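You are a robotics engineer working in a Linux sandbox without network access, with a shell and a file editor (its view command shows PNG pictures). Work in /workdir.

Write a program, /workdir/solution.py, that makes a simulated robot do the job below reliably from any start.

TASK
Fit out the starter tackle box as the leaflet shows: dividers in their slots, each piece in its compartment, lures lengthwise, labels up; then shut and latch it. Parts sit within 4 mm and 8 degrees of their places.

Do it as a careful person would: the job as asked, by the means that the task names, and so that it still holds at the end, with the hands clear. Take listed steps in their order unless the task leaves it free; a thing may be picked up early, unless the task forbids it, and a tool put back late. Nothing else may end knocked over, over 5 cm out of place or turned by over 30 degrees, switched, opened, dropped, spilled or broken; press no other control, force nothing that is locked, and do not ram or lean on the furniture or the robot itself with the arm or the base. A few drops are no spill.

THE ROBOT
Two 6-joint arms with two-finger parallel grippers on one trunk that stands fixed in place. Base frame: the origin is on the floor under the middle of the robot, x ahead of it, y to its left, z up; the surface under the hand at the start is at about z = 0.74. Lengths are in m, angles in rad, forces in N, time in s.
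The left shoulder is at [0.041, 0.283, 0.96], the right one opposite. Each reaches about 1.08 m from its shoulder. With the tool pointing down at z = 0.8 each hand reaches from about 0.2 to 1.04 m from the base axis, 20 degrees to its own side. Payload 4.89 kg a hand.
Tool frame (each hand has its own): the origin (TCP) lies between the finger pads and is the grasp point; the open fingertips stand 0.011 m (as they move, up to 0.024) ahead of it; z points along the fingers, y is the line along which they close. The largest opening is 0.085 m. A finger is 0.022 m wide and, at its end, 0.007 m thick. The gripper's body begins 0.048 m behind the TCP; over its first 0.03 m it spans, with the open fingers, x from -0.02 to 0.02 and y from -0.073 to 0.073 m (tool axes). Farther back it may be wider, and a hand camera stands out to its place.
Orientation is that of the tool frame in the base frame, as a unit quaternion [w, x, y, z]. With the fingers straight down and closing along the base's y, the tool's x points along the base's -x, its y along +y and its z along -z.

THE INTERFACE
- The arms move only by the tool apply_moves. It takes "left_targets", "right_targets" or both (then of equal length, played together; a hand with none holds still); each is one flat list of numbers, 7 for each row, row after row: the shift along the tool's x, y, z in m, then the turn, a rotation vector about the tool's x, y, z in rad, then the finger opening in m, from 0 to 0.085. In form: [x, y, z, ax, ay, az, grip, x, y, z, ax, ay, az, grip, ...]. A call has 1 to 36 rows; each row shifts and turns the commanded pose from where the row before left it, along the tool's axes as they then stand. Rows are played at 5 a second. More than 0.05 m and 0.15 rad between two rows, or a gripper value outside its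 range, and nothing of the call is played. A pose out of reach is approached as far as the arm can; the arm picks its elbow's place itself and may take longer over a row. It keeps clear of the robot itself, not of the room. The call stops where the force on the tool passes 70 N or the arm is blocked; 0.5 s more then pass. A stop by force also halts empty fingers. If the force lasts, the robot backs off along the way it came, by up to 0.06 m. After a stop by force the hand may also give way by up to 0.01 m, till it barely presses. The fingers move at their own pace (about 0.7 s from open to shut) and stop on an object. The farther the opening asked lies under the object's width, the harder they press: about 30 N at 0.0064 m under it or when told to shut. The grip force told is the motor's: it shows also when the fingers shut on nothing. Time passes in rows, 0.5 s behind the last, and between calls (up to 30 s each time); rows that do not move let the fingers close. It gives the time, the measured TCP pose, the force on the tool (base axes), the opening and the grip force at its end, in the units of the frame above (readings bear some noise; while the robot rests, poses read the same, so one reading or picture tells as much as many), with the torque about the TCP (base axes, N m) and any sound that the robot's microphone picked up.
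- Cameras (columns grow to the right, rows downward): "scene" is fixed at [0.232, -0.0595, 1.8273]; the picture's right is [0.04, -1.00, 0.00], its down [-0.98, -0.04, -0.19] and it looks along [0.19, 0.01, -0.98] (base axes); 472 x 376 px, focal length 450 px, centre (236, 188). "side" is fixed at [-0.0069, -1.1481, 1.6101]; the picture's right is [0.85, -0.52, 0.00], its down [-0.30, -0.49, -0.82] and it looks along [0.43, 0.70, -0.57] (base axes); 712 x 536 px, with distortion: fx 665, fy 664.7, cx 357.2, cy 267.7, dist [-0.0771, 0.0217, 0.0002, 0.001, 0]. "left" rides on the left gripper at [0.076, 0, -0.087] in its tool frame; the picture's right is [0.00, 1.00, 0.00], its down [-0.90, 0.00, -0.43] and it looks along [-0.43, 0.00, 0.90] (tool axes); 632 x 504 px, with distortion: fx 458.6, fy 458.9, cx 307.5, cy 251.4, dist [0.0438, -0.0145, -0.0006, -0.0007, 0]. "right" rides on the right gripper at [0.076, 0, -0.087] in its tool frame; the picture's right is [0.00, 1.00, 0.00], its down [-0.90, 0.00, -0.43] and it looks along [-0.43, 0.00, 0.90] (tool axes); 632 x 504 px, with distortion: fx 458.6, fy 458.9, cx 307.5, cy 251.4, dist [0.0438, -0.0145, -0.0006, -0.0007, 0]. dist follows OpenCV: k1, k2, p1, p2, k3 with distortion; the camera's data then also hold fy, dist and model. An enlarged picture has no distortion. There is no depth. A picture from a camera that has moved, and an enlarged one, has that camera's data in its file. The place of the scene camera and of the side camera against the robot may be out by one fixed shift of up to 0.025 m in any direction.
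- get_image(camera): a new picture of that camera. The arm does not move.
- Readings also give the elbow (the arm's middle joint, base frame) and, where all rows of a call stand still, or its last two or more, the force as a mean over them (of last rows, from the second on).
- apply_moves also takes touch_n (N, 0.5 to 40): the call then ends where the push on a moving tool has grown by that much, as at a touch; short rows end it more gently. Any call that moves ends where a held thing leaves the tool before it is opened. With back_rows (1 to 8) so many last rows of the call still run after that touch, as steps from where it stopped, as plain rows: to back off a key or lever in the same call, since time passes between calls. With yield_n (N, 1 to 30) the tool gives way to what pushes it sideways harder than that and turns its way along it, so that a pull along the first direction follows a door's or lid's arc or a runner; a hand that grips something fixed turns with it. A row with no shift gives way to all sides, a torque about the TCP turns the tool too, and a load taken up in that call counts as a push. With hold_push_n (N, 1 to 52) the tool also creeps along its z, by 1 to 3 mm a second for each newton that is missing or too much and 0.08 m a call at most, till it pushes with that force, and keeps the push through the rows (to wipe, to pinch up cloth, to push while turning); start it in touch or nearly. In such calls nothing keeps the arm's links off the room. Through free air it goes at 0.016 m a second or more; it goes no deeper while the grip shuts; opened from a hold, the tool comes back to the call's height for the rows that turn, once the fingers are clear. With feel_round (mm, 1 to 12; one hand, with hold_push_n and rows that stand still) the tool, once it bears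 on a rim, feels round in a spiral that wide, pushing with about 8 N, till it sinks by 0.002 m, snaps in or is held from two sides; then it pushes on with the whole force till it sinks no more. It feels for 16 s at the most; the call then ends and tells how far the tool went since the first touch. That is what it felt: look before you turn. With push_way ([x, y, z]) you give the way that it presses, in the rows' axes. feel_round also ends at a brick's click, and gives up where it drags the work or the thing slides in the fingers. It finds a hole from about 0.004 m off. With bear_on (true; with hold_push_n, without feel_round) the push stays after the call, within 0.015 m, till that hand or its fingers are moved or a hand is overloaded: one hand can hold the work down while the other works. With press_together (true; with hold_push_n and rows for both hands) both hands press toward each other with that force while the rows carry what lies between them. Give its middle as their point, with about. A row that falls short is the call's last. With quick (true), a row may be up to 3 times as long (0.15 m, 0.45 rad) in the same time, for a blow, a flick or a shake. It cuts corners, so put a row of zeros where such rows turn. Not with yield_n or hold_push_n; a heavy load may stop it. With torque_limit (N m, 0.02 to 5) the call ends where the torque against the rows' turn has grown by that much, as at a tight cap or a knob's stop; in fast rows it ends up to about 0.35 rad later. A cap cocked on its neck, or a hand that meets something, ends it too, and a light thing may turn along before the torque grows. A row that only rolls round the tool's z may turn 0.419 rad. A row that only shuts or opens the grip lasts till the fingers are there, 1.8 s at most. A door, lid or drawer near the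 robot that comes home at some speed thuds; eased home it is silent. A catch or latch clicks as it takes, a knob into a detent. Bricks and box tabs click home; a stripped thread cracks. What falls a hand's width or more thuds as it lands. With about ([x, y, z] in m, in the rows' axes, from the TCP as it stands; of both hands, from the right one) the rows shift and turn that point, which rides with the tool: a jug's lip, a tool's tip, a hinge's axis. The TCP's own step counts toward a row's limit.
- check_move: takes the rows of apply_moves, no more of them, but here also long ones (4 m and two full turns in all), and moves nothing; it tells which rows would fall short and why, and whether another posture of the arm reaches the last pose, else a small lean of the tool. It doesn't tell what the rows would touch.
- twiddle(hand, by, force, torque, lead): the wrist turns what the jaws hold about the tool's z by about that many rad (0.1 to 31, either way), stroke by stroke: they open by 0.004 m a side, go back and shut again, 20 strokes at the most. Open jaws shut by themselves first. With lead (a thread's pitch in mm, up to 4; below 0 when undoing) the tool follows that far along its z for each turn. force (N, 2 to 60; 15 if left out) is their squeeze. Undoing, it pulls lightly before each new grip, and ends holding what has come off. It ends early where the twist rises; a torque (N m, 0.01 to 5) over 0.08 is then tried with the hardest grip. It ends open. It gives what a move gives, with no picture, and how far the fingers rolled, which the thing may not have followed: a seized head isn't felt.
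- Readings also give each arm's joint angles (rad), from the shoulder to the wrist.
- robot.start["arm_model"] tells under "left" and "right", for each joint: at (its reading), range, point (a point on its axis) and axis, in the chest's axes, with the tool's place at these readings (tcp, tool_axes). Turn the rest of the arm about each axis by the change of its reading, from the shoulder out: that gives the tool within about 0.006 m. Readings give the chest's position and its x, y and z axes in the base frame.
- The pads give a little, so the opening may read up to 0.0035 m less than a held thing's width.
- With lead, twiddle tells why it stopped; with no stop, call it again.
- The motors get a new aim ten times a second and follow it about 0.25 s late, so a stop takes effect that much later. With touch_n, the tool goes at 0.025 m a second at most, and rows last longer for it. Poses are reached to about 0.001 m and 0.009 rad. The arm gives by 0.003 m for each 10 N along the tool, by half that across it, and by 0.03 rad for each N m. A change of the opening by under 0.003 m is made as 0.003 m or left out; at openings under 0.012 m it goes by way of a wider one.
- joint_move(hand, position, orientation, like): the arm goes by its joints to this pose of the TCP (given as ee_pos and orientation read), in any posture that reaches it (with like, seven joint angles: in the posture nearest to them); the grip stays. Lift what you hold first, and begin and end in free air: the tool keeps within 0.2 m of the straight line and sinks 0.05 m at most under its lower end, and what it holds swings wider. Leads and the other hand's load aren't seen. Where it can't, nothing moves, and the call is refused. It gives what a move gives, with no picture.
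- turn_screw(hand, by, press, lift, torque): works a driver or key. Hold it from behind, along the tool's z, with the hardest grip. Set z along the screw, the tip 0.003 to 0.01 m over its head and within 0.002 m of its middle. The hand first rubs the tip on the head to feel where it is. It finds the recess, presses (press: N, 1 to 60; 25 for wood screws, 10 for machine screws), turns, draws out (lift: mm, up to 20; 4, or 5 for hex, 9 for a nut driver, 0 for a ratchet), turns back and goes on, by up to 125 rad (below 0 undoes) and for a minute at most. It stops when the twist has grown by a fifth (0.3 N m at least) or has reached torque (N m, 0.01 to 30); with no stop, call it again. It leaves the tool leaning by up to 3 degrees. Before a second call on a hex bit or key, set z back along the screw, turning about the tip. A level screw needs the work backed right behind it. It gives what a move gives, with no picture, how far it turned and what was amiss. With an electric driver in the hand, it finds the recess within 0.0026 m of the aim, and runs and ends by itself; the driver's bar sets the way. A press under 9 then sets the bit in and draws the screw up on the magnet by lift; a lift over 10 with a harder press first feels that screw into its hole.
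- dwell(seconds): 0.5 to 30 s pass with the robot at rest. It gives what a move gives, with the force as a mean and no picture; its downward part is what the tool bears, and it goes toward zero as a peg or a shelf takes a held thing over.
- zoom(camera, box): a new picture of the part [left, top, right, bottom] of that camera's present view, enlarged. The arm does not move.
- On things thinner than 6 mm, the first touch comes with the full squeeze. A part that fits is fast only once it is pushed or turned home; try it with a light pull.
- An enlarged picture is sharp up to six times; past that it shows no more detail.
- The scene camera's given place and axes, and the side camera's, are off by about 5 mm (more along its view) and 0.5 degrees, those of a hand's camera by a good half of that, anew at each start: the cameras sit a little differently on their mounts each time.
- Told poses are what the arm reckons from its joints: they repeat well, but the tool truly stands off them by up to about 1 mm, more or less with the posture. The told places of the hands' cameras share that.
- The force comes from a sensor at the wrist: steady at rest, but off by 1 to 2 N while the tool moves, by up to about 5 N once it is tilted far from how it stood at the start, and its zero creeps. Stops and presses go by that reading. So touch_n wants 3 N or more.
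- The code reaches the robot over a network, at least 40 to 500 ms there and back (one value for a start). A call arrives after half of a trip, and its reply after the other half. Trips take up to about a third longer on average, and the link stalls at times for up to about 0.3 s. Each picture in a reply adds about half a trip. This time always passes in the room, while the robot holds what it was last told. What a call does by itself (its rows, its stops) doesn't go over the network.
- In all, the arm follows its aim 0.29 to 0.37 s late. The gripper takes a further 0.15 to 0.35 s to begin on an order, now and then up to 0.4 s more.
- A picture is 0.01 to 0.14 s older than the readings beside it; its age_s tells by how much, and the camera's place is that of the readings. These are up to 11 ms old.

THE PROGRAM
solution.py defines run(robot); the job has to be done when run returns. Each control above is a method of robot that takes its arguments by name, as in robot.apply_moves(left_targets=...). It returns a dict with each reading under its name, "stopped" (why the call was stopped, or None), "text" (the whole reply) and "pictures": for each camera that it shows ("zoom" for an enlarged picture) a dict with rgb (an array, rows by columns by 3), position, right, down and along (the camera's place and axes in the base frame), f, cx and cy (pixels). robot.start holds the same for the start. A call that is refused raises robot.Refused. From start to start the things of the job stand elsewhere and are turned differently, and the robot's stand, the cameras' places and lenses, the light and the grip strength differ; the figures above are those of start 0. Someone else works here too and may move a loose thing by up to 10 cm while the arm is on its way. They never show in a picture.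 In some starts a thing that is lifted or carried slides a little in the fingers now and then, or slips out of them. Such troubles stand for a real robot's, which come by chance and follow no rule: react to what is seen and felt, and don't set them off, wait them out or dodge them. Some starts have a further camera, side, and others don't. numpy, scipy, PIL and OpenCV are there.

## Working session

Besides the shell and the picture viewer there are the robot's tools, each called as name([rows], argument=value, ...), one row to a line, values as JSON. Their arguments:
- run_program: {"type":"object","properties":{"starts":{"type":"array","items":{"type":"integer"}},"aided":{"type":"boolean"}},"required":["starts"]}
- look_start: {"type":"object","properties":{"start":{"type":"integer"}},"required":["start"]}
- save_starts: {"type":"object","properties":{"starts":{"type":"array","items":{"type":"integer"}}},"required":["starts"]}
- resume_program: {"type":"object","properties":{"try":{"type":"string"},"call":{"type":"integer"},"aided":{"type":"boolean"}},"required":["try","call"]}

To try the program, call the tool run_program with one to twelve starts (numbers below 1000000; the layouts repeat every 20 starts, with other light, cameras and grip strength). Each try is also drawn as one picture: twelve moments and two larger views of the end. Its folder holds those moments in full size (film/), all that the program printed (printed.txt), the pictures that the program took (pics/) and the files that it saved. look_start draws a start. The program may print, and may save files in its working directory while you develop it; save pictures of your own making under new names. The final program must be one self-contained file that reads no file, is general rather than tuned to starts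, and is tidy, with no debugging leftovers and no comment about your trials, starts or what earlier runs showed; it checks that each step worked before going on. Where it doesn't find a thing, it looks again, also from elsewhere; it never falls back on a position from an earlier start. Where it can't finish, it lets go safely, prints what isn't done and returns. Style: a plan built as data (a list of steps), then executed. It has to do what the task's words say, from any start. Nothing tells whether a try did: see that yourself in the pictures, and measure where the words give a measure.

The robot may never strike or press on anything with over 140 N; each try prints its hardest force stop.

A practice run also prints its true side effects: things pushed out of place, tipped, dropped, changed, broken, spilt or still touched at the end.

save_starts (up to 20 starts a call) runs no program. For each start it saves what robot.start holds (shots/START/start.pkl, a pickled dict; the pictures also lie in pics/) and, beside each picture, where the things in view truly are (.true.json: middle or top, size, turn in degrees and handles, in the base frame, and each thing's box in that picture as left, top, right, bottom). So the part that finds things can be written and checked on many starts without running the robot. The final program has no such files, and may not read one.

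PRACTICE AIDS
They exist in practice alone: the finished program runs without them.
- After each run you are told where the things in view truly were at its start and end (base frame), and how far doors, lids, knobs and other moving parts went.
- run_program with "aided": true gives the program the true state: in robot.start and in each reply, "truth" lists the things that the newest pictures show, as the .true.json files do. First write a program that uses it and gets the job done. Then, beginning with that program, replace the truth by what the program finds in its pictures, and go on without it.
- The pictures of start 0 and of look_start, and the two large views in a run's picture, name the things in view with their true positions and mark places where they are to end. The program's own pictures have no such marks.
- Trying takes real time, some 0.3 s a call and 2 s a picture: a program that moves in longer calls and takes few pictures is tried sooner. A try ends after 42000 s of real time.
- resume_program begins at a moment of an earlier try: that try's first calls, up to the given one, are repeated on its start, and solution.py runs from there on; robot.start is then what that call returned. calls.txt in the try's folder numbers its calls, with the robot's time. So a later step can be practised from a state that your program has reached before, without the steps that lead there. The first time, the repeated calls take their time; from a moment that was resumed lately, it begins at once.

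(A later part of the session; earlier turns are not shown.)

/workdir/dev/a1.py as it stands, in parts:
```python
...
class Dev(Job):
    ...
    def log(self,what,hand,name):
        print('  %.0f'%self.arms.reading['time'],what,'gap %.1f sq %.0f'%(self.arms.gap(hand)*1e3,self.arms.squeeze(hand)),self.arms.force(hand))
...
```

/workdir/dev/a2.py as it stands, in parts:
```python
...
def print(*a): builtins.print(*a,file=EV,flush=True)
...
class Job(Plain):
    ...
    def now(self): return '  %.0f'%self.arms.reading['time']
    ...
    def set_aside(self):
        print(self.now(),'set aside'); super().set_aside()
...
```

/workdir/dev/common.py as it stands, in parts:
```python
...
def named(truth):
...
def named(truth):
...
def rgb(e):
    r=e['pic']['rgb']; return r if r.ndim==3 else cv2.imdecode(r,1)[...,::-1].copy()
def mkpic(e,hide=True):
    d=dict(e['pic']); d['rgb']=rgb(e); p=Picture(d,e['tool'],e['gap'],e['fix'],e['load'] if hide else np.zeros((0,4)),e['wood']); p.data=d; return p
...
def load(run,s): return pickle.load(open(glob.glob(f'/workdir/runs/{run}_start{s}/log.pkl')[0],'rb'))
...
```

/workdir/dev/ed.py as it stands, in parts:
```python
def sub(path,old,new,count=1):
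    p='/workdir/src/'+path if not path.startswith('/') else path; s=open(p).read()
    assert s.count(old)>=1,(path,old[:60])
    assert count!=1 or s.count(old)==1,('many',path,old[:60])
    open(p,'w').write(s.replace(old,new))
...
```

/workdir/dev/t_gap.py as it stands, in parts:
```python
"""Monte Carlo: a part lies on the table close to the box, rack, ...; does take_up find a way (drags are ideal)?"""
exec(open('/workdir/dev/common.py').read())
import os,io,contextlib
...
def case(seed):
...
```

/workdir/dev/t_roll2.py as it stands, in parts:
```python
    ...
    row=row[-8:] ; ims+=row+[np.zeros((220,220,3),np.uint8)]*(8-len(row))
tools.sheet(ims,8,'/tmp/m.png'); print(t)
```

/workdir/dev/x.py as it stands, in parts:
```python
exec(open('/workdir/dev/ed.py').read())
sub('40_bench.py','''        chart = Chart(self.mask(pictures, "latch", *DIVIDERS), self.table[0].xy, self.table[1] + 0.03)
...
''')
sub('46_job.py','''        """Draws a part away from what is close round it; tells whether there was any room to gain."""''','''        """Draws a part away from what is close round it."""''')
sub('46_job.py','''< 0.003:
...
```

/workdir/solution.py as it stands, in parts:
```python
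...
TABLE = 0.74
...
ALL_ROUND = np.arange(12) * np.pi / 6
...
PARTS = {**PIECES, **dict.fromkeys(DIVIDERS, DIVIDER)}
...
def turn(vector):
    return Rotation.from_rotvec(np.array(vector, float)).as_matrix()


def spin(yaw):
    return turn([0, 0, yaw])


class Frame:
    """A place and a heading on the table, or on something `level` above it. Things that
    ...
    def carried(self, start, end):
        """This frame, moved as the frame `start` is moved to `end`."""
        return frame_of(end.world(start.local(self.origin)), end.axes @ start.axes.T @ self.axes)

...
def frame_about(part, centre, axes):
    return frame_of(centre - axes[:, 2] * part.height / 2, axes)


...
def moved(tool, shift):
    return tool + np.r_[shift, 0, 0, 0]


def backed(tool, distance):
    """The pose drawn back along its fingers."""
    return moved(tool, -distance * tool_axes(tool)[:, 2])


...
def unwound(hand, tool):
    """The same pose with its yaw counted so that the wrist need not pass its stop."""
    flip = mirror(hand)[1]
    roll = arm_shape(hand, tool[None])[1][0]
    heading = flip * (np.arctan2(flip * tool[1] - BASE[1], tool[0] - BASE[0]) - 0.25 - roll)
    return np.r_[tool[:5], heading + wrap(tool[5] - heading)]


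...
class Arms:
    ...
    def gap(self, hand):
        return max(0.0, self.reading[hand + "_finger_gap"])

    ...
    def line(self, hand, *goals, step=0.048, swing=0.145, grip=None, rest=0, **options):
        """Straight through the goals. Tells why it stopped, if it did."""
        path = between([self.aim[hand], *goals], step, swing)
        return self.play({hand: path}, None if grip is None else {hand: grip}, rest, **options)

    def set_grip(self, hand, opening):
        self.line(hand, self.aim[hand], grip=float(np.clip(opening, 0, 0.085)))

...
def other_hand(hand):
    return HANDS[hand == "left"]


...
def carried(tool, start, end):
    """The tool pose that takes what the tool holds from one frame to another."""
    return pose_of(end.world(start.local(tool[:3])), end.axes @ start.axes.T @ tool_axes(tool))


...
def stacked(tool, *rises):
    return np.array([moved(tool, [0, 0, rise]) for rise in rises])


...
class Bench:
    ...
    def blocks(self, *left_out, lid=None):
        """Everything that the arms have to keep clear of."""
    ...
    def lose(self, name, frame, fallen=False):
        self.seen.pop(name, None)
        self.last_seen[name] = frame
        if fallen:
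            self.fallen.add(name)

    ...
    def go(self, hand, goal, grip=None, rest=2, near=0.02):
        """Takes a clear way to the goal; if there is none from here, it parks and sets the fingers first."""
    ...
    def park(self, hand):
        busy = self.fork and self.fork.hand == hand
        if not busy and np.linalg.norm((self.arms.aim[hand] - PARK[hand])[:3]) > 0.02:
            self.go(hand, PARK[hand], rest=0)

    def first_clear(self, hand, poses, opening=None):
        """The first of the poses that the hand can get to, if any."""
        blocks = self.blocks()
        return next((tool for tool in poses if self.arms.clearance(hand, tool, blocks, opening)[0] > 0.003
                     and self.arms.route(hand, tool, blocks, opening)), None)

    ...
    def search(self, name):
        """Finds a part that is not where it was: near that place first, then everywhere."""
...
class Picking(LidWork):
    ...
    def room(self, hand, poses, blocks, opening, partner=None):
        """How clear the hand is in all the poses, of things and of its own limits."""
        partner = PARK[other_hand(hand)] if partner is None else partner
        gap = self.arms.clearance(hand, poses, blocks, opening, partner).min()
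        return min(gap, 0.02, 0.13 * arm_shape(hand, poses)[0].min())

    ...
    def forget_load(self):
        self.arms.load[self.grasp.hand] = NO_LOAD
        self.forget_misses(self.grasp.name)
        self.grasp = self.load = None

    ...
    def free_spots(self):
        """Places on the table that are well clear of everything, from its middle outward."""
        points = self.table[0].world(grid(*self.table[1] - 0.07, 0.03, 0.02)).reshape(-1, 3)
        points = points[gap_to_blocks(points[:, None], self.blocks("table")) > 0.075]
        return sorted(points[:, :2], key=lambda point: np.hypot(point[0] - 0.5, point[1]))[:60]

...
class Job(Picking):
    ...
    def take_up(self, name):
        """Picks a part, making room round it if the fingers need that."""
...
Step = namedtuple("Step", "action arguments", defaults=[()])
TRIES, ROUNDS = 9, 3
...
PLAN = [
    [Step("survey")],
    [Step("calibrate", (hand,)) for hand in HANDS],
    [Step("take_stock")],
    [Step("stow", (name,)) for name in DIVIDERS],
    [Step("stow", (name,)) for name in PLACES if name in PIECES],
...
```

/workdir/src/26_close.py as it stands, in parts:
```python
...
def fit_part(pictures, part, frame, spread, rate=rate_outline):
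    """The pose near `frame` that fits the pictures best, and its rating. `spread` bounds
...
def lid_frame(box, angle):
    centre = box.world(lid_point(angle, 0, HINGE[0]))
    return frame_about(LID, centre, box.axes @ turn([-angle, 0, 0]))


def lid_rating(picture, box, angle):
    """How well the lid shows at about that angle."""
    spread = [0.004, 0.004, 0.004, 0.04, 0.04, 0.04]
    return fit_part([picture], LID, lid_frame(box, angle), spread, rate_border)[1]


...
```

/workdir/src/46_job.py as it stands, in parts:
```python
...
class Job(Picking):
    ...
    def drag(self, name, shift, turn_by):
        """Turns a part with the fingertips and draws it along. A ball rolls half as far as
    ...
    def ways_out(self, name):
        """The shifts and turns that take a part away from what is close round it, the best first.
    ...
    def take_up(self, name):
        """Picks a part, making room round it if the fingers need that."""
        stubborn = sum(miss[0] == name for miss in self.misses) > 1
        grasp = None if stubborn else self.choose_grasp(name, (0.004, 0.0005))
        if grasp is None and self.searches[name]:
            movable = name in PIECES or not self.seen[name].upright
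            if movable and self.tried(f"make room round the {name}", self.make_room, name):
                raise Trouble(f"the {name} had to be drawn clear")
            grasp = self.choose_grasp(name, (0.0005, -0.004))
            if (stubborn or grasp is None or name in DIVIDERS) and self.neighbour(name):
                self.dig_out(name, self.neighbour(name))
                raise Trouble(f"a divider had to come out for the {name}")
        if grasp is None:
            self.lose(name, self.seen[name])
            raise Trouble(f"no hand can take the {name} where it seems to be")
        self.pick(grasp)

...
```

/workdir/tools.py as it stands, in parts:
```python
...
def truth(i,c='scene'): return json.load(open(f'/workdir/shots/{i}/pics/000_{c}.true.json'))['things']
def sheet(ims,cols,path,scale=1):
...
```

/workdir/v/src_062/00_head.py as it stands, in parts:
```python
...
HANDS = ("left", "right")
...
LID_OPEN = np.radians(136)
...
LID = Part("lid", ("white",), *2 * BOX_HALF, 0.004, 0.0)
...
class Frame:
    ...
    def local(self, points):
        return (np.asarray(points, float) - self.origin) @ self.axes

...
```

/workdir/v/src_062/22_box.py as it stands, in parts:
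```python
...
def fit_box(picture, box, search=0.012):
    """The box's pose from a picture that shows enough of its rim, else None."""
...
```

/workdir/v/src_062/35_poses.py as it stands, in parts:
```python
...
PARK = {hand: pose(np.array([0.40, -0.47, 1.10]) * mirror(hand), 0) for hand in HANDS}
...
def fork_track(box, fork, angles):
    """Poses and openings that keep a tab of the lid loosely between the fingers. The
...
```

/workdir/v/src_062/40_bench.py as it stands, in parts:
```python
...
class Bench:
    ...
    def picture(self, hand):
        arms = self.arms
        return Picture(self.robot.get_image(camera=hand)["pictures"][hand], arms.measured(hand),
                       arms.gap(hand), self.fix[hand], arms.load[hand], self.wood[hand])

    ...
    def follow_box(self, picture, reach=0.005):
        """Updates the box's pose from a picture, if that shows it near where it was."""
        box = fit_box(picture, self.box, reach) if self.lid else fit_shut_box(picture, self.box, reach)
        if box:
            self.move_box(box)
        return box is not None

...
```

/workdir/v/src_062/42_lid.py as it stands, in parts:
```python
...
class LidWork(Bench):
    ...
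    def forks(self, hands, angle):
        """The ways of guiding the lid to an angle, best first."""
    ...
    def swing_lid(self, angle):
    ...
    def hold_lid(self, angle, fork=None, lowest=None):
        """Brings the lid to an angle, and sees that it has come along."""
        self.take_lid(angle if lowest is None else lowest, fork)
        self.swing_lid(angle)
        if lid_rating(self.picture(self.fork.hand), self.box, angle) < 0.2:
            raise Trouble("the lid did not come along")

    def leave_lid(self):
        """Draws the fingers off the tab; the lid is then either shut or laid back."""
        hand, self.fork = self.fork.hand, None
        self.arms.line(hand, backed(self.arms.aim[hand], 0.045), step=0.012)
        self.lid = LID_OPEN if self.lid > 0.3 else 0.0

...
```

```bash
cd /workdir; cat $(ls -d runs/*_start357 | tail -1)/events.txt | grep -v "touch\|lift" | cut -c1-170
```

```text
405 > survey
420 > calibrate left
446 > calibrate right
470 > take stock
  seen 15 rack [968. 580.] bar [557.  28.]
470 > rig
470 > stow divider 6
  500 all divider 6 [1.  0.6 0. ] tilt 90 true 90 box [  60.2 -116.3    1. ] plate
  500 drag divider 6 [64.  0.  0.] 0
  547 STOP stopped in row 24 (right hand): the held thing left the tool; the commanded pose is now the measured one
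stow divider 6: the divider 6 had to be drawn clear
  570 all divider 6 [0.8 0.6 0. ] tilt 90 true 90 box [ 105.8 -116.6    1. ] plate
  570 pick left plate 0 lean 0  room 5.4
  598 hand over
  held: before [ 0.  -1.4 -1.4] after [ 0.3  0.4 -1.9] turn [-1.3 -0.4  0.2]
  inhand [-0.6  0.2 23.7] tilt 44 tool 44
648 > roll green crankbait -9
  657 TILT green crankbait before (0, -118.0, [0.508, -0.245, 0.748]) axis 0.003
  657 drag green crankbait [9.  0.9 0. ] 0
roll green crankbait -9: no fingertip can get onto the green crankbait
  670 TILT green crankbait before (0, -118.0, [0.508, -0.245, 0.748]) axis 0.003
  670 drag green crankbait [9.  0.7 0. ] 0
roll green crankbait -9: no fingertip can get onto the green crankbait
  682 TILT green crankbait before (0, -118.0, [0.508, -0.245, 0.748]) axis 0.003
  682 drag green crankbait [9.  0.6 0. ] 0
roll green crankbait -9: no fingertip can get onto the green crankbait
  695 TILT green crankbait before (0, -118.0, [0.508, -0.245, 0.748]) axis 0.003
  695 drag green crankbait [9.  0.6 0. ] 0
roll green crankbait -9: no fingertip can get onto the green crankbait
  708 TILT green crankbait before (0, -118.0, [0.508, -0.245, 0.748]) axis 0.003
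  708 drag green crankbait [9.  0.6 0. ] 0
roll green crankbait -9: no fingertip can get onto the green crankbait
  720 TILT green crankbait before (0, -118.0, [0.508, -0.245, 0.748]) axis 0.003
  720 drag green crankbait [9.  0.6 0. ] 0
roll green crankbait -9: no fingertip can get onto the green crankbait
  733 TILT green crankbait before (0, -118.0, [0.508, -0.245, 0.748]) axis 0.003
  733 drag green crankbait [9.  0.7 0. ] 0
roll green crankbait -9: no fingertip can get onto the green crankbait
  746 TILT green crankbait before (0, -118.0, [0.508, -0.245, 0.748]) axis 0.003
  746 drag green crankbait [9.  0.6 0. ] 0
roll green crankbait -9: no fingertip can get onto the green crankbait
  758 TILT green crankbait before (0, -118.0, [0.508, -0.245, 0.748]) axis 0.003
  758 drag green crankbait [9.  0.6 0. ] 0
roll green crankbait -9: no fingertip can get onto the green crankbait
  RESULT green crankbait [-177.3  230.7] yaw 95 tilt 0 boxerr [-0.7 -0.3]
764 > stow green crankbait
  764 pick right lure 0 lean 0 60 room 17.1
  813 PUT gap 27.5
  813 set aside
  830 TILT green crankbait END (0, 0.0, [0.666, -0.158, 0.748]) axis 0.003
  RESULT green crankbait [-262.4   71.7] yaw -147 tilt 0 boxerr [-0.3  0.3]
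830 > roll green crankbait 14
  836 TILT green crankbait before (0, 0.0, [0.666, -0.158, 0.748]) axis 0.003
  836 drag green crankbait [  7.8 -11.6   0. ] 0
  860 TILT green crankbait after 14 (0, 0.0, [0.665, -0.145, 0.748]) axis 0.003
  RESULT green crankbait [-254.5   61.4] yaw -147 tilt 0 boxerr [-0.3  0.3]
860 > stow green crankbait
  860 pick right lure 0 lean 0  room 20.0
  877 PUT gap 27.5
  877 set aside
  891 TILT green crankbait END (0, 0.0, [0.663, -0.158, 0.748]) axis 0.003
  RESULT green crankbait [-259.9   73.4] yaw -147 tilt 0 boxerr [-0.3  0.3]
891 > roll green crankbait 28
  898 TILT green crankbait before (0, 0.0, [0.663, -0.158, 0.748]) axis 0.003
  898 drag green crankbait [  7.8 -11.6   0. ] 0
  921 TILT green crankbait after 14 (0, 0.0, [0.662, -0.145, 0.748]) axis 0.003
  921 drag green crankbait [  7.8 -11.6   0. ] 0
  945 TILT green crankbait after 14 (0, 0.0, [0.661, -0.134, 0.748]) axis 0.003
  RESULT green crankbait [-245.1   54.3] yaw -147 tilt 0 boxerr [-0.3  0.3]
945 > stow green crankbait
  945 pick right lure 0 lean 0  room 20.0
  965 PUT gap 27.5
  965 set aside
  980 TILT green crankbait END (0, 0.0, [0.663, -0.157, 0.748]) axis 0.003
  RESULT green crankbait [-259.3   72.5] yaw -147 tilt 0 boxerr [-0.3  0.3]
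Not done: roll green crankbait -9, roll popper -9, stow popper, roll popper 14, roll popper 28
```

```bash
cd /workdir && cat > dev/r9.py <<'E'
def _tilt(self,n,what):
    t=self.truth.get(n); print(self.now(),'TILT',n,what,t and (t['tilt'],t['yaw'],t['centre']),'axis',self.parts[n].axis)
def _tip(self,n,deg):
    self.rolls.clear(); a=self.arms
    if self.grasp is None:
        if n not in self.seen: self.search(n)
        self.take_up(n)
    h=self.grasp.hand; self.park(other_hand(h)); ang=np.radians(int(deg))*np.sign(self.parts[n].axis)
    for spot,yaw in product(self.free_spots(),ALL_ROUND):
        f=frame_about(PARTS[n],np.r_[spot,TABLE+.016+.006*abs(ang)],spin(yaw)@turn([ang,0,0]))
        tool=unwound(h,carried(self.load.tool,self.load.frame,f)); P=stacked(tool,.06,.03,0)
        if self.room(h,P,self.blocks('table'),.04)>.015 and self.first_clear(h,[P[0]]) is not None: break
    else: return
    self.go(h,P[0]); a.line(h,moved(tool,[0,0,-.004]),step=.005,touch_n=4); a.set_grip(h,.036); self.forget_load(); a.line(h,backed(a.aim[h],.05),step=.012)
    self.lose(n,Frame(*spot,yaw),True); self.search(n); _tilt(self,n,'tipped '+deg)
def _put(self):
    n=self.grasp.name; print(self.now(),'PUT gap %.1f'%(self.arms.gap(self.grasp.hand)*1e3)); self.set_aside(); _tilt(self,n,'END')
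_rf=Job.roll_flat; _dr=Job.drag
def _roll_flat(self):
    n=self.grasp.name; print(self.now(),'ROLL gap %.1f'%(self.arms.gap(self.grasp.hand)*1e3)); _rf(self)
def _drag(self,n,*a): _tilt(self,n,'before drag'); _dr(self,n,*a)
_pk=Job.pick
def _pick(self,g): _tilt(self,g.name,'before pick'); _pk(self,g)
Job.tip=_tip; Job.roll_flat=_roll_flat; Job.check_piece=lambda s,n:None; Job.drag=_drag; Job.pick=_pick; Job.put=_put
PLAN[3:]=[[st for n in('green crankbait','popper') for mm in ('35','-45','-70') for st in (Step('tip',(n,mm)),Step('stow',(n,)))]]; ROUNDS=1; TRIES=5
E
cat src/*.py dev/a2.py dev/r9.py > solution.py
```

```text
(no output)
```

run_program(starts=[362,363], aided=true)

```text
start 362: the program ran to its end; ended at 881 s after 380 calls; force stops 1, the hardest at 70 N; side effects: none; picture: runs/065_start362/film.png
truly, at the start (base frame, m): starter tackle box middle [0.63, -0.043, 0.76], turned 149.0 degrees; divider middle [0.607, 0.323, 0.762], turned -67.0 degrees; divider middle [0.62, 0.292, 0.762], turned -67.0 degrees; divider middle [0.633, 0.26, 0.762], turned -67.0 degrees; divider middle [0.646, 0.229, 0.762], turned -67.0 degrees; divider middle [0.659, 0.198, 0.762], turned -67.0 degrees; divider middle [0.673, 0.166, 0.762], turned -67.0 degrees; leader spool middle [0.505, 0.289, 0.749], turned 148.0 degrees; popper middle [0.424, -0.368, 0.749], turned 89.0 degrees; split shot tin middle [0.476, 0.15, 0.75], turned 20.0 degrees; bead jar middle [0.439, -0.015, 0.754], turned 52.0 degrees; bobber middle [0.623, -0.246, 0.756], turned -64.0 degrees; crankbait middle [0.792, -0.301, 0.748], turned 79.0 degrees; crankbait middle [0.622, -0.455, 0.748], turned -119.0 degrees; cannonball sinker middle [0.502, -0.281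, 0.753], turned -169.0 degrees; hook tin middle [0.858, 0.213, 0.75], turned 55.0 degrees
truly, at the end (base frame, m): starter tackle box middle [0.63, -0.043, 0.76], turned 149.0 degrees; divider middle [0.607, 0.323, 0.762], turned -67.0 degrees; divider middle [0.62, 0.292, 0.762], turned -67.0 degrees; divider middle [0.633, 0.26, 0.762], turned -67.0 degrees; divider middle [0.646, 0.229, 0.762], turned -67.0 degrees; divider middle [0.659, 0.198, 0.762], turned -67.0 degrees; divider middle [0.673, 0.166, 0.762], turned -67.0 degrees; leader spool middle [0.505, 0.289, 0.749], turned 148.0 degrees; popper middle [0.851, -0.058, 0.749], turned 1.0 degrees; split shot tin middle [0.476, 0.15, 0.75], turned 20.0 degrees; bead jar middle [0.439, -0.015, 0.754], turned 52.0 degrees; bobber middle [0.623, -0.246, 0.756], turned -64.0 degrees; crankbait middle [0.791, 0.094, 0.748], turned 89.0 degrees; crankbait middle [0.622, -0.455, 0.748], turned -119.0 degrees; cannonball sinker middle [0.502, -0.281, 0.753], turned -169.0 degrees; hook tin middle [0.858, 0.213, 0.75], turned 55.0 degrees

start 363: the program ran to its end; ended at 1069 s after 484 calls; force stops 0; side effects: none; picture: runs/065_start363/film.png
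truly, at the start (base frame, m): starter tackle box middle [0.584, -0.101, 0.76], turned -139.0 degrees; divider middle [0.697, 0.253, 0.762], turned -89.0 degrees; divider middle [0.698, 0.219, 0.762], turned -89.0 degrees; divider middle [0.699, 0.185, 0.762], turned -89.0 degrees; divider middle [0.699, 0.151, 0.762], turned -89.0 degrees; divider middle [0.7, 0.117, 0.762], turned -89.0 degrees; divider middle [0.701, 0.083, 0.762], turned -89.0 degrees; leader spool middle [0.795, 0.177, 0.749], turned 86.0 degrees; popper middle [0.566, -0.285, 0.749], turned 173.0 degrees; split shot tin middle [0.695, 0.314, 0.75], turned 168.0 degrees; bead jar middle [0.531, 0.283, 0.754], turned -19.0 degrees; bobber middle [0.799, -0.016, 0.756], turned -32.0 degrees; crankbait middle [0.701, -0.535, 0.748], turned -73.0 degrees; crankbait middle [0.498, -0.391, 0.748], turned 54.0 degrees; cannonball sinker middle [0.431, -0.37, 0.753], turned -168.0 degrees; hook tin middle [0.511, 0.143, 0.75], turned -140.0 degrees
truly, at the end (base frame, m): starter tackle box middle [0.582, -0.094, 0.76], turned -132.0 degrees; divider middle [0.697, 0.253, 0.762], turned -89.0 degrees; divider middle [0.698, 0.219, 0.762], turned -89.0 degrees; divider middle [0.699, 0.185, 0.762], turned -89.0 degrees; divider middle [0.699, 0.151, 0.762], turned -89.0 degrees; divider middle [0.7, 0.117, 0.762], turned -89.0 degrees; divider middle [0.701, 0.083, 0.762], turned -89.0 degrees; leader spool middle [0.795, 0.177, 0.749], turned 86.0 degrees; popper middle [0.468, -0.257, 0.749], turned 0.0 degrees; split shot tin middle [0.695, 0.314, 0.75], turned 168.0 degrees; bead jar middle [0.531, 0.283, 0.754], turned -19.0 degrees; bobber middle [0.799, -0.016, 0.756], turned -32.0 degrees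; crankbait middle [0.829, 0.072, 0.748], turned 0.0 degrees; crankbait middle [0.498, -0.391, 0.748], turned 54.0 degrees; cannonball sinker middle [0.431, -0.37, 0.753], turned -168.0 degrees; hook tin middle [0.511, 0.143, 0.75], turned -140.0 degrees
solution.py:2822: RuntimeWarning: invalid value encountered in arccos
  print(self.now(),'ALLERR' if np.linalg.norm(e)>4 else 'all',name,e,'tilt %.0f true %.0f'%(np.degrees(np.arccos(f.axes[2,2])),t['tilt']),'box',self.box.local(c)*1e3,self.ways(name)[0][0].kind)
```

```bash
cd /workdir; for s in 362 363; do cat $(ls -d runs/*_start$s | tail -1)/events.txt | grep -v "touch\|lift\|RESULT\|set aside\| pick [lr]\| all " | cut -c1-130; done
```

```text
0 > survey
13 > calibrate left
35 > calibrate right
58 > take stock
  seen 15 rack [638. 248.] bar [ 695. -304.]
58 > tip green crankbait 35
  58 TILT green crankbait before pick (0, 79.0, [0.792, -0.301, 0.748]) axis 0.003
  106 TILT green crankbait tipped 35 (0, -8.0, [0.794, 0.097, 0.748]) axis 0.003
106 > stow green crankbait
  106 TILT green crankbait before pick (0, -8.0, [0.794, 0.097, 0.748]) axis 0.003
  143 PUT gap 27.5
  162 TILT green crankbait END (0, -1.0, [0.793, 0.091, 0.748]) axis 0.003
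162 > tip green crankbait -45
  162 TILT green crankbait before pick (0, -1.0, [0.793, 0.091, 0.748]) axis 0.003
  205 TILT green crankbait tipped -45 (29, -152.0, [0.789, 0.098, 0.748]) axis 0.003
205 > stow green crankbait
  205 TILT green crankbait before pick (29, -152.0, [0.789, 0.098, 0.748]) axis 0.003
  246 ROLL gap 20.9
  262 TILT green crankbait before drag (29, 89.0, [0.79, 0.093, 0.748]) axis 0.003
  262 drag green crankbait [7.3 4.4 0. ] 0
stow green crankbait: the green crankbait had to be rolled onto its side
  288 TILT green crankbait before pick (0, 90.0, [0.785, 0.093, 0.748]) axis 0.003
  309 PUT gap 27.2
  322 TILT green crankbait END (0, 90.0, [0.791, 0.095, 0.748]) axis 0.003
322 > tip green crankbait -70
  322 TILT green crankbait before pick (0, 90.0, [0.791, 0.095, 0.748]) axis 0.003
  329 LOCERR green crankbait [ 0.1 -2.7] 1
  374 TILT green crankbait tipped -70 (29, -30.0, [0.756, 0.209, 0.748]) axis 0.003
374 > stow green crankbait
  374 TILT green crankbait before pick (29, -30.0, [0.756, 0.209, 0.748]) axis 0.003
  424 ROLL gap 21.2
  443 TILT green crankbait before drag (29, 89.0, [0.788, 0.095, 0.748]) axis 0.003
  443 drag green crankbait [7.3 4.3 0. ] 0
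stow green crankbait: the green crankbait had to be rolled onto its side
  470 TILT green crankbait before pick (0, 90.0, [0.784, 0.095, 0.748]) axis 0.003
  490 PUT gap 27.2
  504 TILT green crankbait END (0, 89.0, [0.791, 0.094, 0.748]) axis 0.003
504 > tip popper 35
  504 TILT popper before pick (0, 89.0, [0.424, -0.368, 0.749]) axis 0.003
  551 TILT popper tipped 35 (0, -1.0, [0.852, -0.055, 0.749]) axis 0.003
551 > stow popper
  551 TILT popper before pick (0, -1.0, [0.852, -0.055, 0.749]) axis 0.003
  588 PUT gap 25.6
  603 TILT popper END (0, -1.0, [0.85, -0.058, 0.749]) axis 0.003
603 > tip popper -45
  603 TILT popper before pick (0, -1.0, [0.85, -0.058, 0.749]) axis 0.003
  644 TILT popper tipped -45 (36, 26.0, [0.857, -0.073, 0.749]) axis 0.003
644 > stow popper
  644 TILT popper before pick (36, 26.0, [0.857, -0.073, 0.749]) axis 0.003
  681 ROLL gap 20.9
  696 TILT popper before drag (36, -2.0, [0.849, -0.059, 0.749]) axis 0.003
  696 drag popper [ 4.1 -7.5  0. ] 0
stow popper: the popper had to be rolled onto its side
  722 TILT popper before pick (0, -2.0, [0.849, -0.052, 0.749]) axis 0.003
  741 PUT gap 25.6
  756 TILT popper END (0, -1.0, [0.85, -0.059, 0.749]) axis 0.003
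756 > tip popper -70
  756 TILT popper before pick (0, -1.0, [0.85, -0.059, 0.749]) axis 0.003
  787 STOP stopped in row 13 (right hand): the force on the tool passed its limit at 70 N (the readings are from after th
  805 TILT popper tipped -70 (180, 138.0, [0.524, -0.347, 0.749]) axis -0.003
805 > stow popper
  805 TILT popper before pick (180, 138.0, [0.524, -0.347, 0.749]) axis -0.003
  850 PUT gap 25.6
  876 TILT popper END (180, 1.0, [0.851, -0.058, 0.749]) axis -0.003
The box is fitted out, shut and latched.
0 > survey
11 > calibrate left
36 > calibrate right
60 > take stock
  seen 15 rack [700. 171.] bar [ 694. -357.]
60 > tip green crankbait 35
  60 TILT green crankbait before pick (0, -73.0, [0.701, -0.535, 0.748]) axis 0.003
  114 TILT green crankbait tipped 35 (0, -61.0, [0.835, 0.076, 0.748]) axis 0.003
114 > stow green crankbait
  114 TILT green crankbait before pick (0, -61.0, [0.835, 0.076, 0.748]) axis 0.003
  155 PUT gap 27.5
  171 TILT green crankbait END (0, 0.0, [0.828, 0.071, 0.748]) axis 0.003
171 > tip green crankbait -45
  171 TILT green crankbait before pick (0, 0.0, [0.828, 0.071, 0.748]) axis 0.003
  220 TILT green crankbait tipped -45 (29, 119.0, [0.844, 0.075, 0.748]) axis 0.003
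220 > stow green crankbait
  220 TILT green crankbait before pick (29, 119.0, [0.844, 0.075, 0.748]) axis 0.003
  254 ROLL gap 20.8
  271 TILT green crankbait before drag (29, 0.0, [0.826, 0.073, 0.748]) axis 0.003
  271 drag green crankbait [-5.5 -6.5  0. ] 0
stow green crankbait: the green crankbait had to be rolled onto its side
  296 TILT green crankbait before pick (0, 1.0, [0.827, 0.078, 0.748]) axis 0.003
  314 PUT gap 27.2
  328 TILT green crankbait END (0, 0.0, [0.828, 0.072, 0.748]) axis 0.003
328 > tip green crankbait -70
  328 TILT green crankbait before pick (0, 0.0, [0.828, 0.072, 0.748]) axis 0.003
  376 TILT green crankbait tipped -70 (151, 30.0, [0.473, 0.309, 0.748]) axis -0.003
376 > stow green crankbait
  376 TILT green crankbait before pick (151, 30.0, [0.473, 0.309, 0.748]) axis -0.003
  419 ROLL gap 21.3
  435 TILT green crankbait before drag (151, 2.0, [0.83, 0.073, 0.748]) axis -0.003
  435 drag green crankbait [5.2 6.7 0. ] 0
stow green crankbait: the green crankbait had to be rolled onto its side
  461 TILT green crankbait before pick (180, 1.0, [0.83, 0.068, 0.748]) axis -0.003
  479 PUT gap 27.2
  494 TILT green crankbait END (180, 0.0, [0.829, 0.072, 0.748]) axis -0.003
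494 > tip popper 35
  494 TILT popper before pick (0, 173.0, [0.566, -0.285, 0.749]) axis 0.003
tip popper 35: the fingers missed the popper
  552 TILT popper before pick (0, 173.0, [0.566, -0.285, 0.749]) axis 0.003
  581 BOX False 0.0 look_at_box
  583 BOX True 4.2 look_at_box
  658 TILT popper tipped 35 (0, 30.0, [0.466, -0.253, 0.749]) axis 0.003
658 > stow popper
  658 TILT popper before pick (0, 30.0, [0.466, -0.253, 0.749]) axis 0.003
  693 PUT gap 25.5
  707 TILT popper END (0, 0.0, [0.468, -0.257, 0.749]) axis 0.003
707 > tip popper -45
  707 TILT popper before pick (0, 0.0, [0.468, -0.257, 0.749]) axis 0.003
  752 TILT popper tipped -45 (36, 26.0, [0.474, -0.271, 0.749]) axis 0.003
752 > stow popper
  752 TILT popper before pick (36, 26.0, [0.474, -0.271, 0.749]) axis 0.003
  788 ROLL gap 20.8
  802 TILT popper before drag (36, -1.0, [0.467, -0.257, 0.749]) axis 0.003
  802 drag popper [-6.5 -5.4  0. ] 0
stow popper: the popper had to be rolled onto its side
  824 TILT popper before pick (0, -1.0, [0.467, -0.25, 0.749]) axis 0.003
  842 PUT gap 25.5
  856 TILT popper END (0, 0.0, [0.467, -0.257, 0.749]) axis 0.003
856 > tip popper -70
  856 TILT popper before pick (0, 0.0, [0.467, -0.257, 0.749]) axis 0.003
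  882 STOP stopped in row 6 (right hand): the arm was blocked (forearm on something outside); the commanded pose is now t
  897 TILT popper tipped -70 (36, 177.0, [0.522, 0.416, 0.749]) axis 0.003
897 > stow popper
  897 TILT popper before pick (36, 177.0, [0.522, 0.416, 0.749]) axis 0.003
  937 ROLL gap 20.5
  956 LOCERR popper [-3.5 -1.3] 2
  956 TILT popper before drag (36, 0.0, [0.471, -0.258, 0.749]) axis 0.003
  956 drag popper [-6.5 -5.5  0. ] 0
stow popper: the popper had to be rolled onto its side
  978 TILT popper before pick (36, 0.0, [0.471, -0.259, 0.749]) axis 0.003
  998 ROLL gap 20.8
  1012 TILT popper before drag (36, 0.0, [0.467, -0.257, 0.749]) axis 0.003
  1012 drag popper [-6.4 -5.5  0. ] 0
stow popper: the popper had to be rolled onto its side
  1033 TILT popper before pick (0, 0.0, [0.467, -0.251, 0.749]) axis 0.003
  1051 PUT gap 25.5
  1065 TILT popper END (0, 0.0, [0.468, -0.257, 0.749]) axis 0.003
The box is fitted out, shut and latched.
```

```bash
cd /workdir; sed -n '/^494 >/,/^658 >/p' runs/065_start363/events.txt | cut -c1-170; cat > /tmp/t.py <<'E'
exec(open('/workdir/dev/common.py').read())
L=load('065',363); last=None; ims=[]
for e in L:
    T=named(e['truth']); b=T.get('box')
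    if b and (b['centre'],b['yaw'])!=last: last=(b['centre'],b['yaw']); print('%.0f'%e['time'],e['name'],e['hand'],last)
    if 480<e['time']<600:
        print('   %.0f'%e['time'],e['name'],e['hand'],e['lid'],e['tool'],T.get('popper',{}).get('centre'))
        im=rgb(e); cv2.putText(im,'%.0f %s'%(e['time'],e['name']),(5,25),0,.9,(255,255,255),2); ims.append(im)
tools.sheet(ims,5,'/tmp/m.png',.55)
E
python3 /tmp/t.py
```

```text
494 > tip popper 35
  494 TILT popper before pick (0, 173.0, [0.566, -0.285, 0.749]) axis 0.003
  494 pick right lure 0 lean 0.15 60 room 8.2
tip popper 35: the fingers missed the popper
  552 all popper [-0.2 -0.3  0.5] tilt 0 true 0 box [135.1 127.2   9.5] lure
  552 TILT popper before pick (0, 173.0, [0.566, -0.285, 0.749]) axis 0.003
  552 pick right lure 0 lean 0.15 60 room 7.2
  581 BOX False 0.0 look_at_box
  583 BOX True 4.2 look_at_box
  608 lift popper True 0.6 N
  658 all popper [ 0.3 -0.   0.5] tilt 0 true 0 box [196.1  13.5   9.5] lure
  658 TILT popper tipped 35 (0, 30.0, [0.466, -0.253, 0.749]) axis 0.003
  RESULT popper [195.8 -40.8] yaw 162 tilt 0 boxerr [-0.5  7.3]
658 > stow popper
3 views_of_table left ([0.584, -0.101, 0.76], -139.0)
   490 examine_upright left 2.3736477827122884 [ 0.84  0.09  0.89 -0.29  0.18  1.  ] [0.566, -0.285, 0.749]
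   494 examine_upright left 2.3736477827122884 [ 0.81  0.08  0.89 -0.18 -0.3   2.61] [0.566, -0.285, 0.749]
   505 look_at_box left 2.3736477827122884 [ 0.6  -0.1   0.91 -0.   -0.15 -3.17] [0.566, -0.285, 0.749]
515 hold_lid left ([0.579, -0.093, 0.76], -140.0)
   515 hold_lid left 1.0471975511965976 [ 0.53 -0.14  0.96 -0.3  -0.27 -2.42] [0.566, -0.285, 0.749]
518 aim_at right ([0.581, -0.091, 0.76], -139.0)
   518 aim_at right 1.0471975511965976 [ 0.57 -0.29  0.84  0.02  0.15 -0.12] [0.566, -0.285, 0.749]
520 aim_at right ([0.585, -0.093, 0.763], -136.0)
   520 aim_at right 1.0471975511965976 [ 0.57 -0.29  0.79  0.02  0.15 -0.13] [0.566, -0.285, 0.749]
544 examine_all_round right ([0.587, -0.099, 0.76], -132.0)
   544 examine_all_round right 2.3736477827122884 [ 0.55 -0.24  0.86 -0.14 -0.06 -1.15] [0.566, -0.285, 0.749]
   546 examine_all_round right 2.3736477827122884 [ 0.53 -0.26  0.86 -0.1  -0.12 -0.68] [0.566, -0.285, 0.749]
   549 examine_all_round right 2.3736477827122884 [ 0.52 -0.3   0.86  0.06 -0.14  0.39] [0.566, -0.285, 0.749]
   552 examine_all_round right 2.3736477827122884 [ 0.56 -0.33  0.86  0.15 -0.02  1.46] [0.566, -0.285, 0.749]
   581 look_at_box left 2.3736477827122884 [ 0.56 -0.09  0.91 -0.    0.15  0.01] [0.566, -0.285, 0.749]
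   583 look_at_box left 2.3736477827122884 [ 0.56 -0.1   0.91 -0.09  0.11  0.61] [0.566, -0.285, 0.749]
596 hold_lid left ([0.581, -0.091, 0.76], -133.0)
   596 hold_lid left 1.0471975511965976 [ 0.53 -0.14  0.96 -0.27 -0.3  -2.3 ] [0.566, -0.285, 0.749]
   599 aim_at right 1.0471975511965976 [ 0.57 -0.29  0.84  0.02  0.15 -0.14] [0.566, -0.285, 0.749]
643 examine_all_round right ([0.582, -0.094, 0.76], -132.0)
```

View /tmp/m.png

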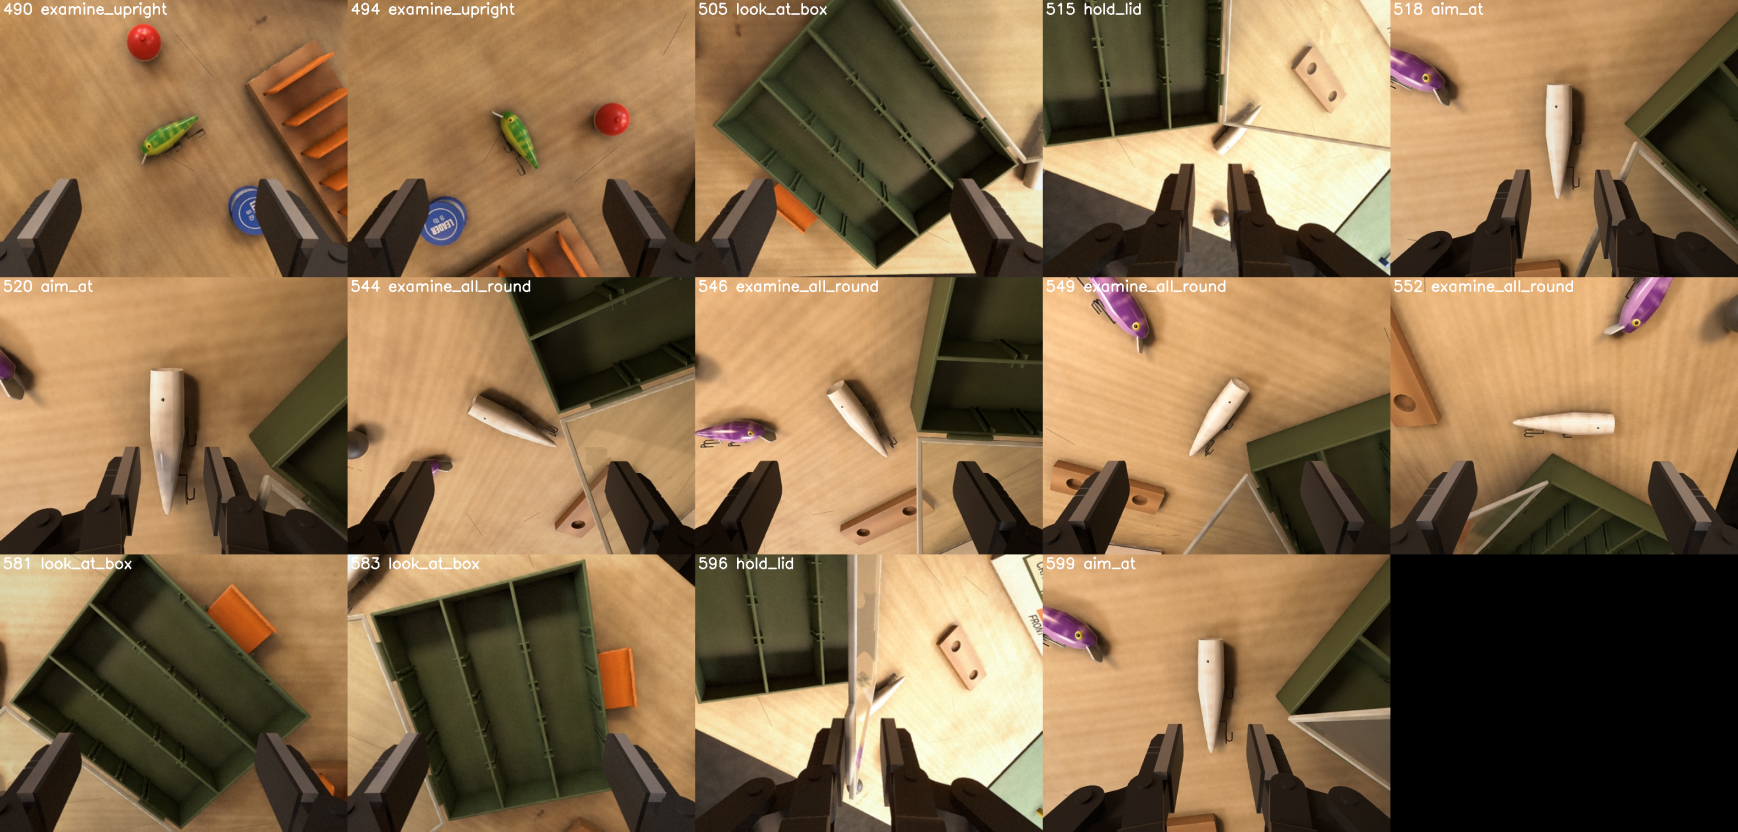

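```bash
cd /workdir && cat > dev/t_lid2.py <<'E'
exec(open('/workdir/dev/common.py').read())
out=[]
for f in sorted(glob.glob('/workdir/runs/0[3-6]*/log.pkl')):
    try: L=pickle.load(open(f,'rb'))
    except Exception as x: continue
    for k,e in enumerate(L):
        if e['name']=='hold_lid': out.append((f.split('/')[-2],e))
pickle.dump(out,open('/tmp/lids.pkl','wb')); print(len(out))
R=[]
for n,e in out:
    p=mkpic(e); box=Frame(*e['box']); b=named(e['truth']).get('box'); err=box.local(b['centre'])*1e3 if b else np.zeros(3)
    R.append((lid_rating(p,box,e['lid']),lid_rating(p,box,LID_OPEN),n,round(e['time']),round(np.degrees(e['lid'])),e['by'],err.round(1)))
pickle.dump(R,open('/tmp/lidr.pkl','wb'))
for r in sorted(R,key=lambda r:r[0])[:25]: print('%.2f %.2f'%r[:2],*r[2:])
print()
for r in sorted(R,key=lambda r:-r[1])[:12]: print('%.2f %.2f'%r[:2],*r[2:])
print(np.percentile([r[0] for r in R],[1,5,25,50,75]),np.percentile([np.hypot(*r[6][:2]) for r in R],[50,75,90,95,99]))
E
python3 dev/t_lid2.py; grep -c "did not come along" runs/0[3-6]*/events.txt runs/0[3-6]*/printed.txt | grep -v ":0"
```

```text
187
0.29 0.09 065_start363 515 60 pick [-1.1 -9.2 20. ]
0.36 0.10 065_start363 596 60 pick [ -1. -10.  20.]
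0.53 0.10 032_start231 843 57 shut_lid [ 0.1  0.2 20. ]
0.54 -0.20 030_start225 201 60 pick [ 1.4 -2.7 20. ]
0.56 0.08 036_start251 868 57 shut_lid [-0.7 -0.3 20. ]
0.57 -0.13 031_start234 250 60 pick [ 0.4 -2.9 20. ]
0.59 0.00 038_start254 886 57 shut_lid [ 0.1 -0.5 20. ]
0.61 -0.15 031_start234 416 60 pick [-0.8  0.3 20. ]
0.62 -0.01 031_start234 1207 57 shut_lid [-0.8  1.  20. ]
0.63 -0.09 038_start259 355 60 pick [-0.2 -0.7 20. ]
0.64 -0.10 058_start339 286 60 pick [ 0.9 -2.2 20. ]
0.65 -0.13 038_start259 128 60 pick [ 0.6 -0.8 20. ]
0.65 -0.01 038_start254 372 60 pick [-0.9 -0.9 20. ]
0.65 -0.01 030_start220 535 60 pick [-0.5 -0.7 20. ]
0.65 -0.02 047_start274 354 60 pick [-0.8 -0.7 20. ]
0.66 -0.05 058_start339 360 60 pick [ 1.3 -3.3 20. ]
0.66 -0.09 054_start339 768 60 pick [ 1.8 -3.5 20. ]
0.66 -0.17 058_start295 144 60 pick [ 0.9 -0.9 20. ]
0.66 0.03 030_start227 283 60 pick [ 2.6 -6.7 20. ]
0.66 0.02 038_start254 227 60 pick [-0.8 -1.1 20. ]
0.66 -0.15 031_start234 324 60 pick [ 0.   0.4 20. ]
0.66 0.02 047_start274 438 60 pick [-0.6 -0.4 20. ]
0.67 -0.10 038_start259 205 60 pick [ 0.4 -1.6 20. ]
0.67 -0.04 038_start259 426 60 pick [ 0.6 -1.6 20. ]
0.68 -0.22 030_start225 269 60 pick [ 1.3 -1.2 20. ]

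1.00 0.20 051_start281 3140 60 pick [ 1.3 -2.8 20. ]
0.98 0.20 051_start281 840 60 pick [ 0.4 -0.9 20. ]
0.95 0.20 059_start281 469 60 pick [ 0.4 -0.7 20. ]
0.98 0.19 059_start281 379 60 pick [ 0.9 -1.1 20. ]
0.98 0.18 059_start281 826 60 pick [ 0.  -1.2 20. ]
1.00 0.17 051_start281 2663 60 pick [-0.1 -0.4 20. ]
0.91 0.16 036_start244 859 57 shut_lid [-0.3 -0.3 20. ]
0.99 0.14 059_start281 735 60 pick [ 0.8 -1.1 20. ]
0.97 0.12 058_start341 450 60 pick [ 0.1 -1.2 20. ]
0.99 0.12 054_start341 386 60 pick [-0.3 -0.2 20. ]
0.98 0.12 030_start221 369 60 pick [ 1.1 -2.5 20. ]
0.85 0.12 036_start248 1056 57 shut_lid [ 0.8 -1.6 20. ]
[0.51 0.63 0.8  0.91 0.99] [1.21 2.01 3.2  3.87 7.48]
```

```bash
cd /workdir && cat > dev/t_lid3.py <<'E'
exec(open('/workdir/dev/common.py').read())
out=pickle.load(open('/tmp/lids.pkl','rb')); R=[]
def wide(p,box,angle,s=.01): return fit_part([p],LID,lid_frame(box,angle),[s,s,.004,.06,.06,.06],rate_border)[1]
for n,e in out:
    p=mkpic(e); box=Frame(*e['box']); b=named(e['truth']).get('box'); f=fit_box(p,box,.012)
    R.append((wide(p,box,e['lid']),lid_rating(p,f or box,e['lid']),wide(p,box,e['lid']+.5),n,round(e['time']),(box.local(b['centre'])*1e3)[:2].round(1),f and (f.local(b['centre'])*1e3)[:2].round(1)))
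for r in sorted(R,key=lambda r:r[0])[:10]: print('%.2f %.2f %.2f'%r[:3],*r[3:])
print(np.percentile([r[2] for r in R],[50,75,90,95,99,100]))
E=[np.hypot(*r[6]) for r in R if r[6] is not None]; print(len(E),np.percentile(E,[50,90,99,100]))
E
python3 dev/t_lid3.py
```

```text
0.31 0.41 0.02 065_start363 596 [ -1. -10.] [1.1 0.4]
0.46 0.05 0.14 065_start363 515 [-1.1 -9.2] [1.8 0.1]
0.63 0.48 0.13 036_start251 868 [-0.7 -0.3] [-1.2 -0. ]
0.69 0.54 0.09 032_start231 843 [0.1 0.2] [0.5 1.2]
0.70 0.86 0.05 033_start245 324 [-0.  -1.4] [-0.2 -0.3]
0.73 0.79 0.08 033_start245 239 [ 0.8 -1.2] [0.4 0.3]
0.75 1.00 -0.03 038_start252 861 [-1.1 -1.2] [-0.2  0.5]
0.77 0.85 0.05 033_start245 956 [ 0.9 -0.6] [ 0.5 -0.1]
0.77 0.77 -0.07 058_start295 144 [ 0.9 -0.9] [0.9 0.8]
0.78 0.81 -0.13 031_start234 250 [ 0.4 -2.9] [-0.9  0.7]
[0.07 0.11 0.14 0.16 0.19 0.24]
186 [0.95 1.49 1.93 2.2 ]
```

```bash
cd /workdir && cat > /tmp/e.py <<'E'
exec(open('/workdir/dev/ed.py').read())
sub('42_lid.py','''        """Brings the lid to an angle, and sees that it has come along."""''','''        """Brings the lid to an angle, and sees that it has come along; the box may slide meanwhile."""''')
sub('42_lid.py','''        if lid_rating(self.picture(self.fork.hand), self.box, angle) < 0.2:
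            raise''','''        picture = self.picture(self.fork.hand)
        self.follow_box(picture, 0.012)
        if lid_rating(picture, self.box, angle) < 0.2:
            self.swing_lid(LID_OPEN - 0.15)
            self.leave_lid()
            raise''')
sub('46_job.py','''            self.lose(name, self.seen[name])

    def check_piece''','''            self.lose(name, self.seen[name], fallen=on_back)

    def check_piece''')
E
python3 /tmp/e.py; python3 dev/lint.py
cat > /tmp/t.py <<'E'
import sys,os; os.environ['TIGHT']='1'; S=list(map(int,sys.argv[1:])); sys.argv=['',0,0,'p']
exec(open('/workdir/dev/t_gap.py').read())
for seed in S:
    job,n,f,s=case(seed); job.seen[n]=f
    job.park=lambda h:None; job.go=lambda *a,**k:None
    job.arms.set_grip=lambda *a:None; job.arms.line=lambda *a,**k:None; job.arms.rise=lambda *a,**k:None
    ch=[c for c in job.ways_out(n) if np.linalg.norm(c*[1,1,.03])>.003]; print(seed,n,len(ch),job.forks(HANDS,np.radians(45))[0])
    for hand in HANDS:
      for ang in (45,30):
        res=[]
        for fork in job.forks([hand],np.radians(ang))[:4]:
            job.fork=fork; job.lid=np.radians(ang); job.arms.aim={h:PARK[h].copy() for h in HANDS}; job.arms.aim[hand]=fork_track(job.box,fork,[job.lid])[0][0]
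            ok=0
            for c in ch[:3]:
                try: job.drag(n,np.r_[c[:2],0],c[2]); ok=1; break
                except Trouble: pass
            res.append(ok); job.lid=LID_OPEN; job.fork=None
        print('  ',hand,ang,res,flush=True)
E
export OMP_NUM_THREADS=1; (timeout 400 python3 /tmp/t.py 1102 1138 1147 > /tmp/a.txt 2>&1 &); timeout 400 python3 /tmp/t.py 1182 1186 1170; sleep 20; cat /tmp/a.txt
```

```text
unused []
no attr set()
long [] lines 2762
1182 purple crankbait 8 Fork(hand='right', side=-1, flip=1, low=-0.78, high=0.3)
   left 45 [1, 1, 1, 1]
   left 30 [1, 1, 1, 1]
   right 45 [0, 0, 0, 0]
   right 30 [0, 0, 0, 0]
1186 popper 8 Fork(hand='right', side=-1, flip=1, low=-0.78, high=0.3)
   left 45 [1, 1]
   left 30 [1, 1]
   right 45 [0, 0, 0, 0]
   right 30 [0, 0, 0, 0]
1170 split shot tin 8 Fork(hand='left', side=-1, flip=0, low=-0.78, high=0.3)
   left 45 [0, 0, 0, 0]
   left 30 [0, 0, 0, 0]
   right 45 [1, 1, 1, 1]
   right 30 [1, 1, 1, 1]
1102 green crankbait 8 Fork(hand='right', side=-1, flip=1, low=-0.78, high=0.3)
   left 45 [1, 1, 1, 1]
   left 30 [1, 1, 1, 1]
   right 45 [0, 0, 0, 0]
   right 30 [0, 0, 0, 0]
1138 green crankbait 8 Fork(hand='right', side=-1, flip=1, low=-0.78, high=0.3)
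   left 45 [1, 1, 1, 1]
   left 30 [1, 1, 1, 1]
   right 45 [0, 0, 0, 0]
   right 30 [0, 0, 0, 0]
1147 hook tin 7 Fork(hand='left', side=-1, flip=0, low=-0.78, high=0.3)
   left 45 [0, 0, 0, 0]
   left 30 [0, 0, 0, 0]
   right 45 [1, 1, 1, 1]
   right 30 [1, 1, 1, 1]
```

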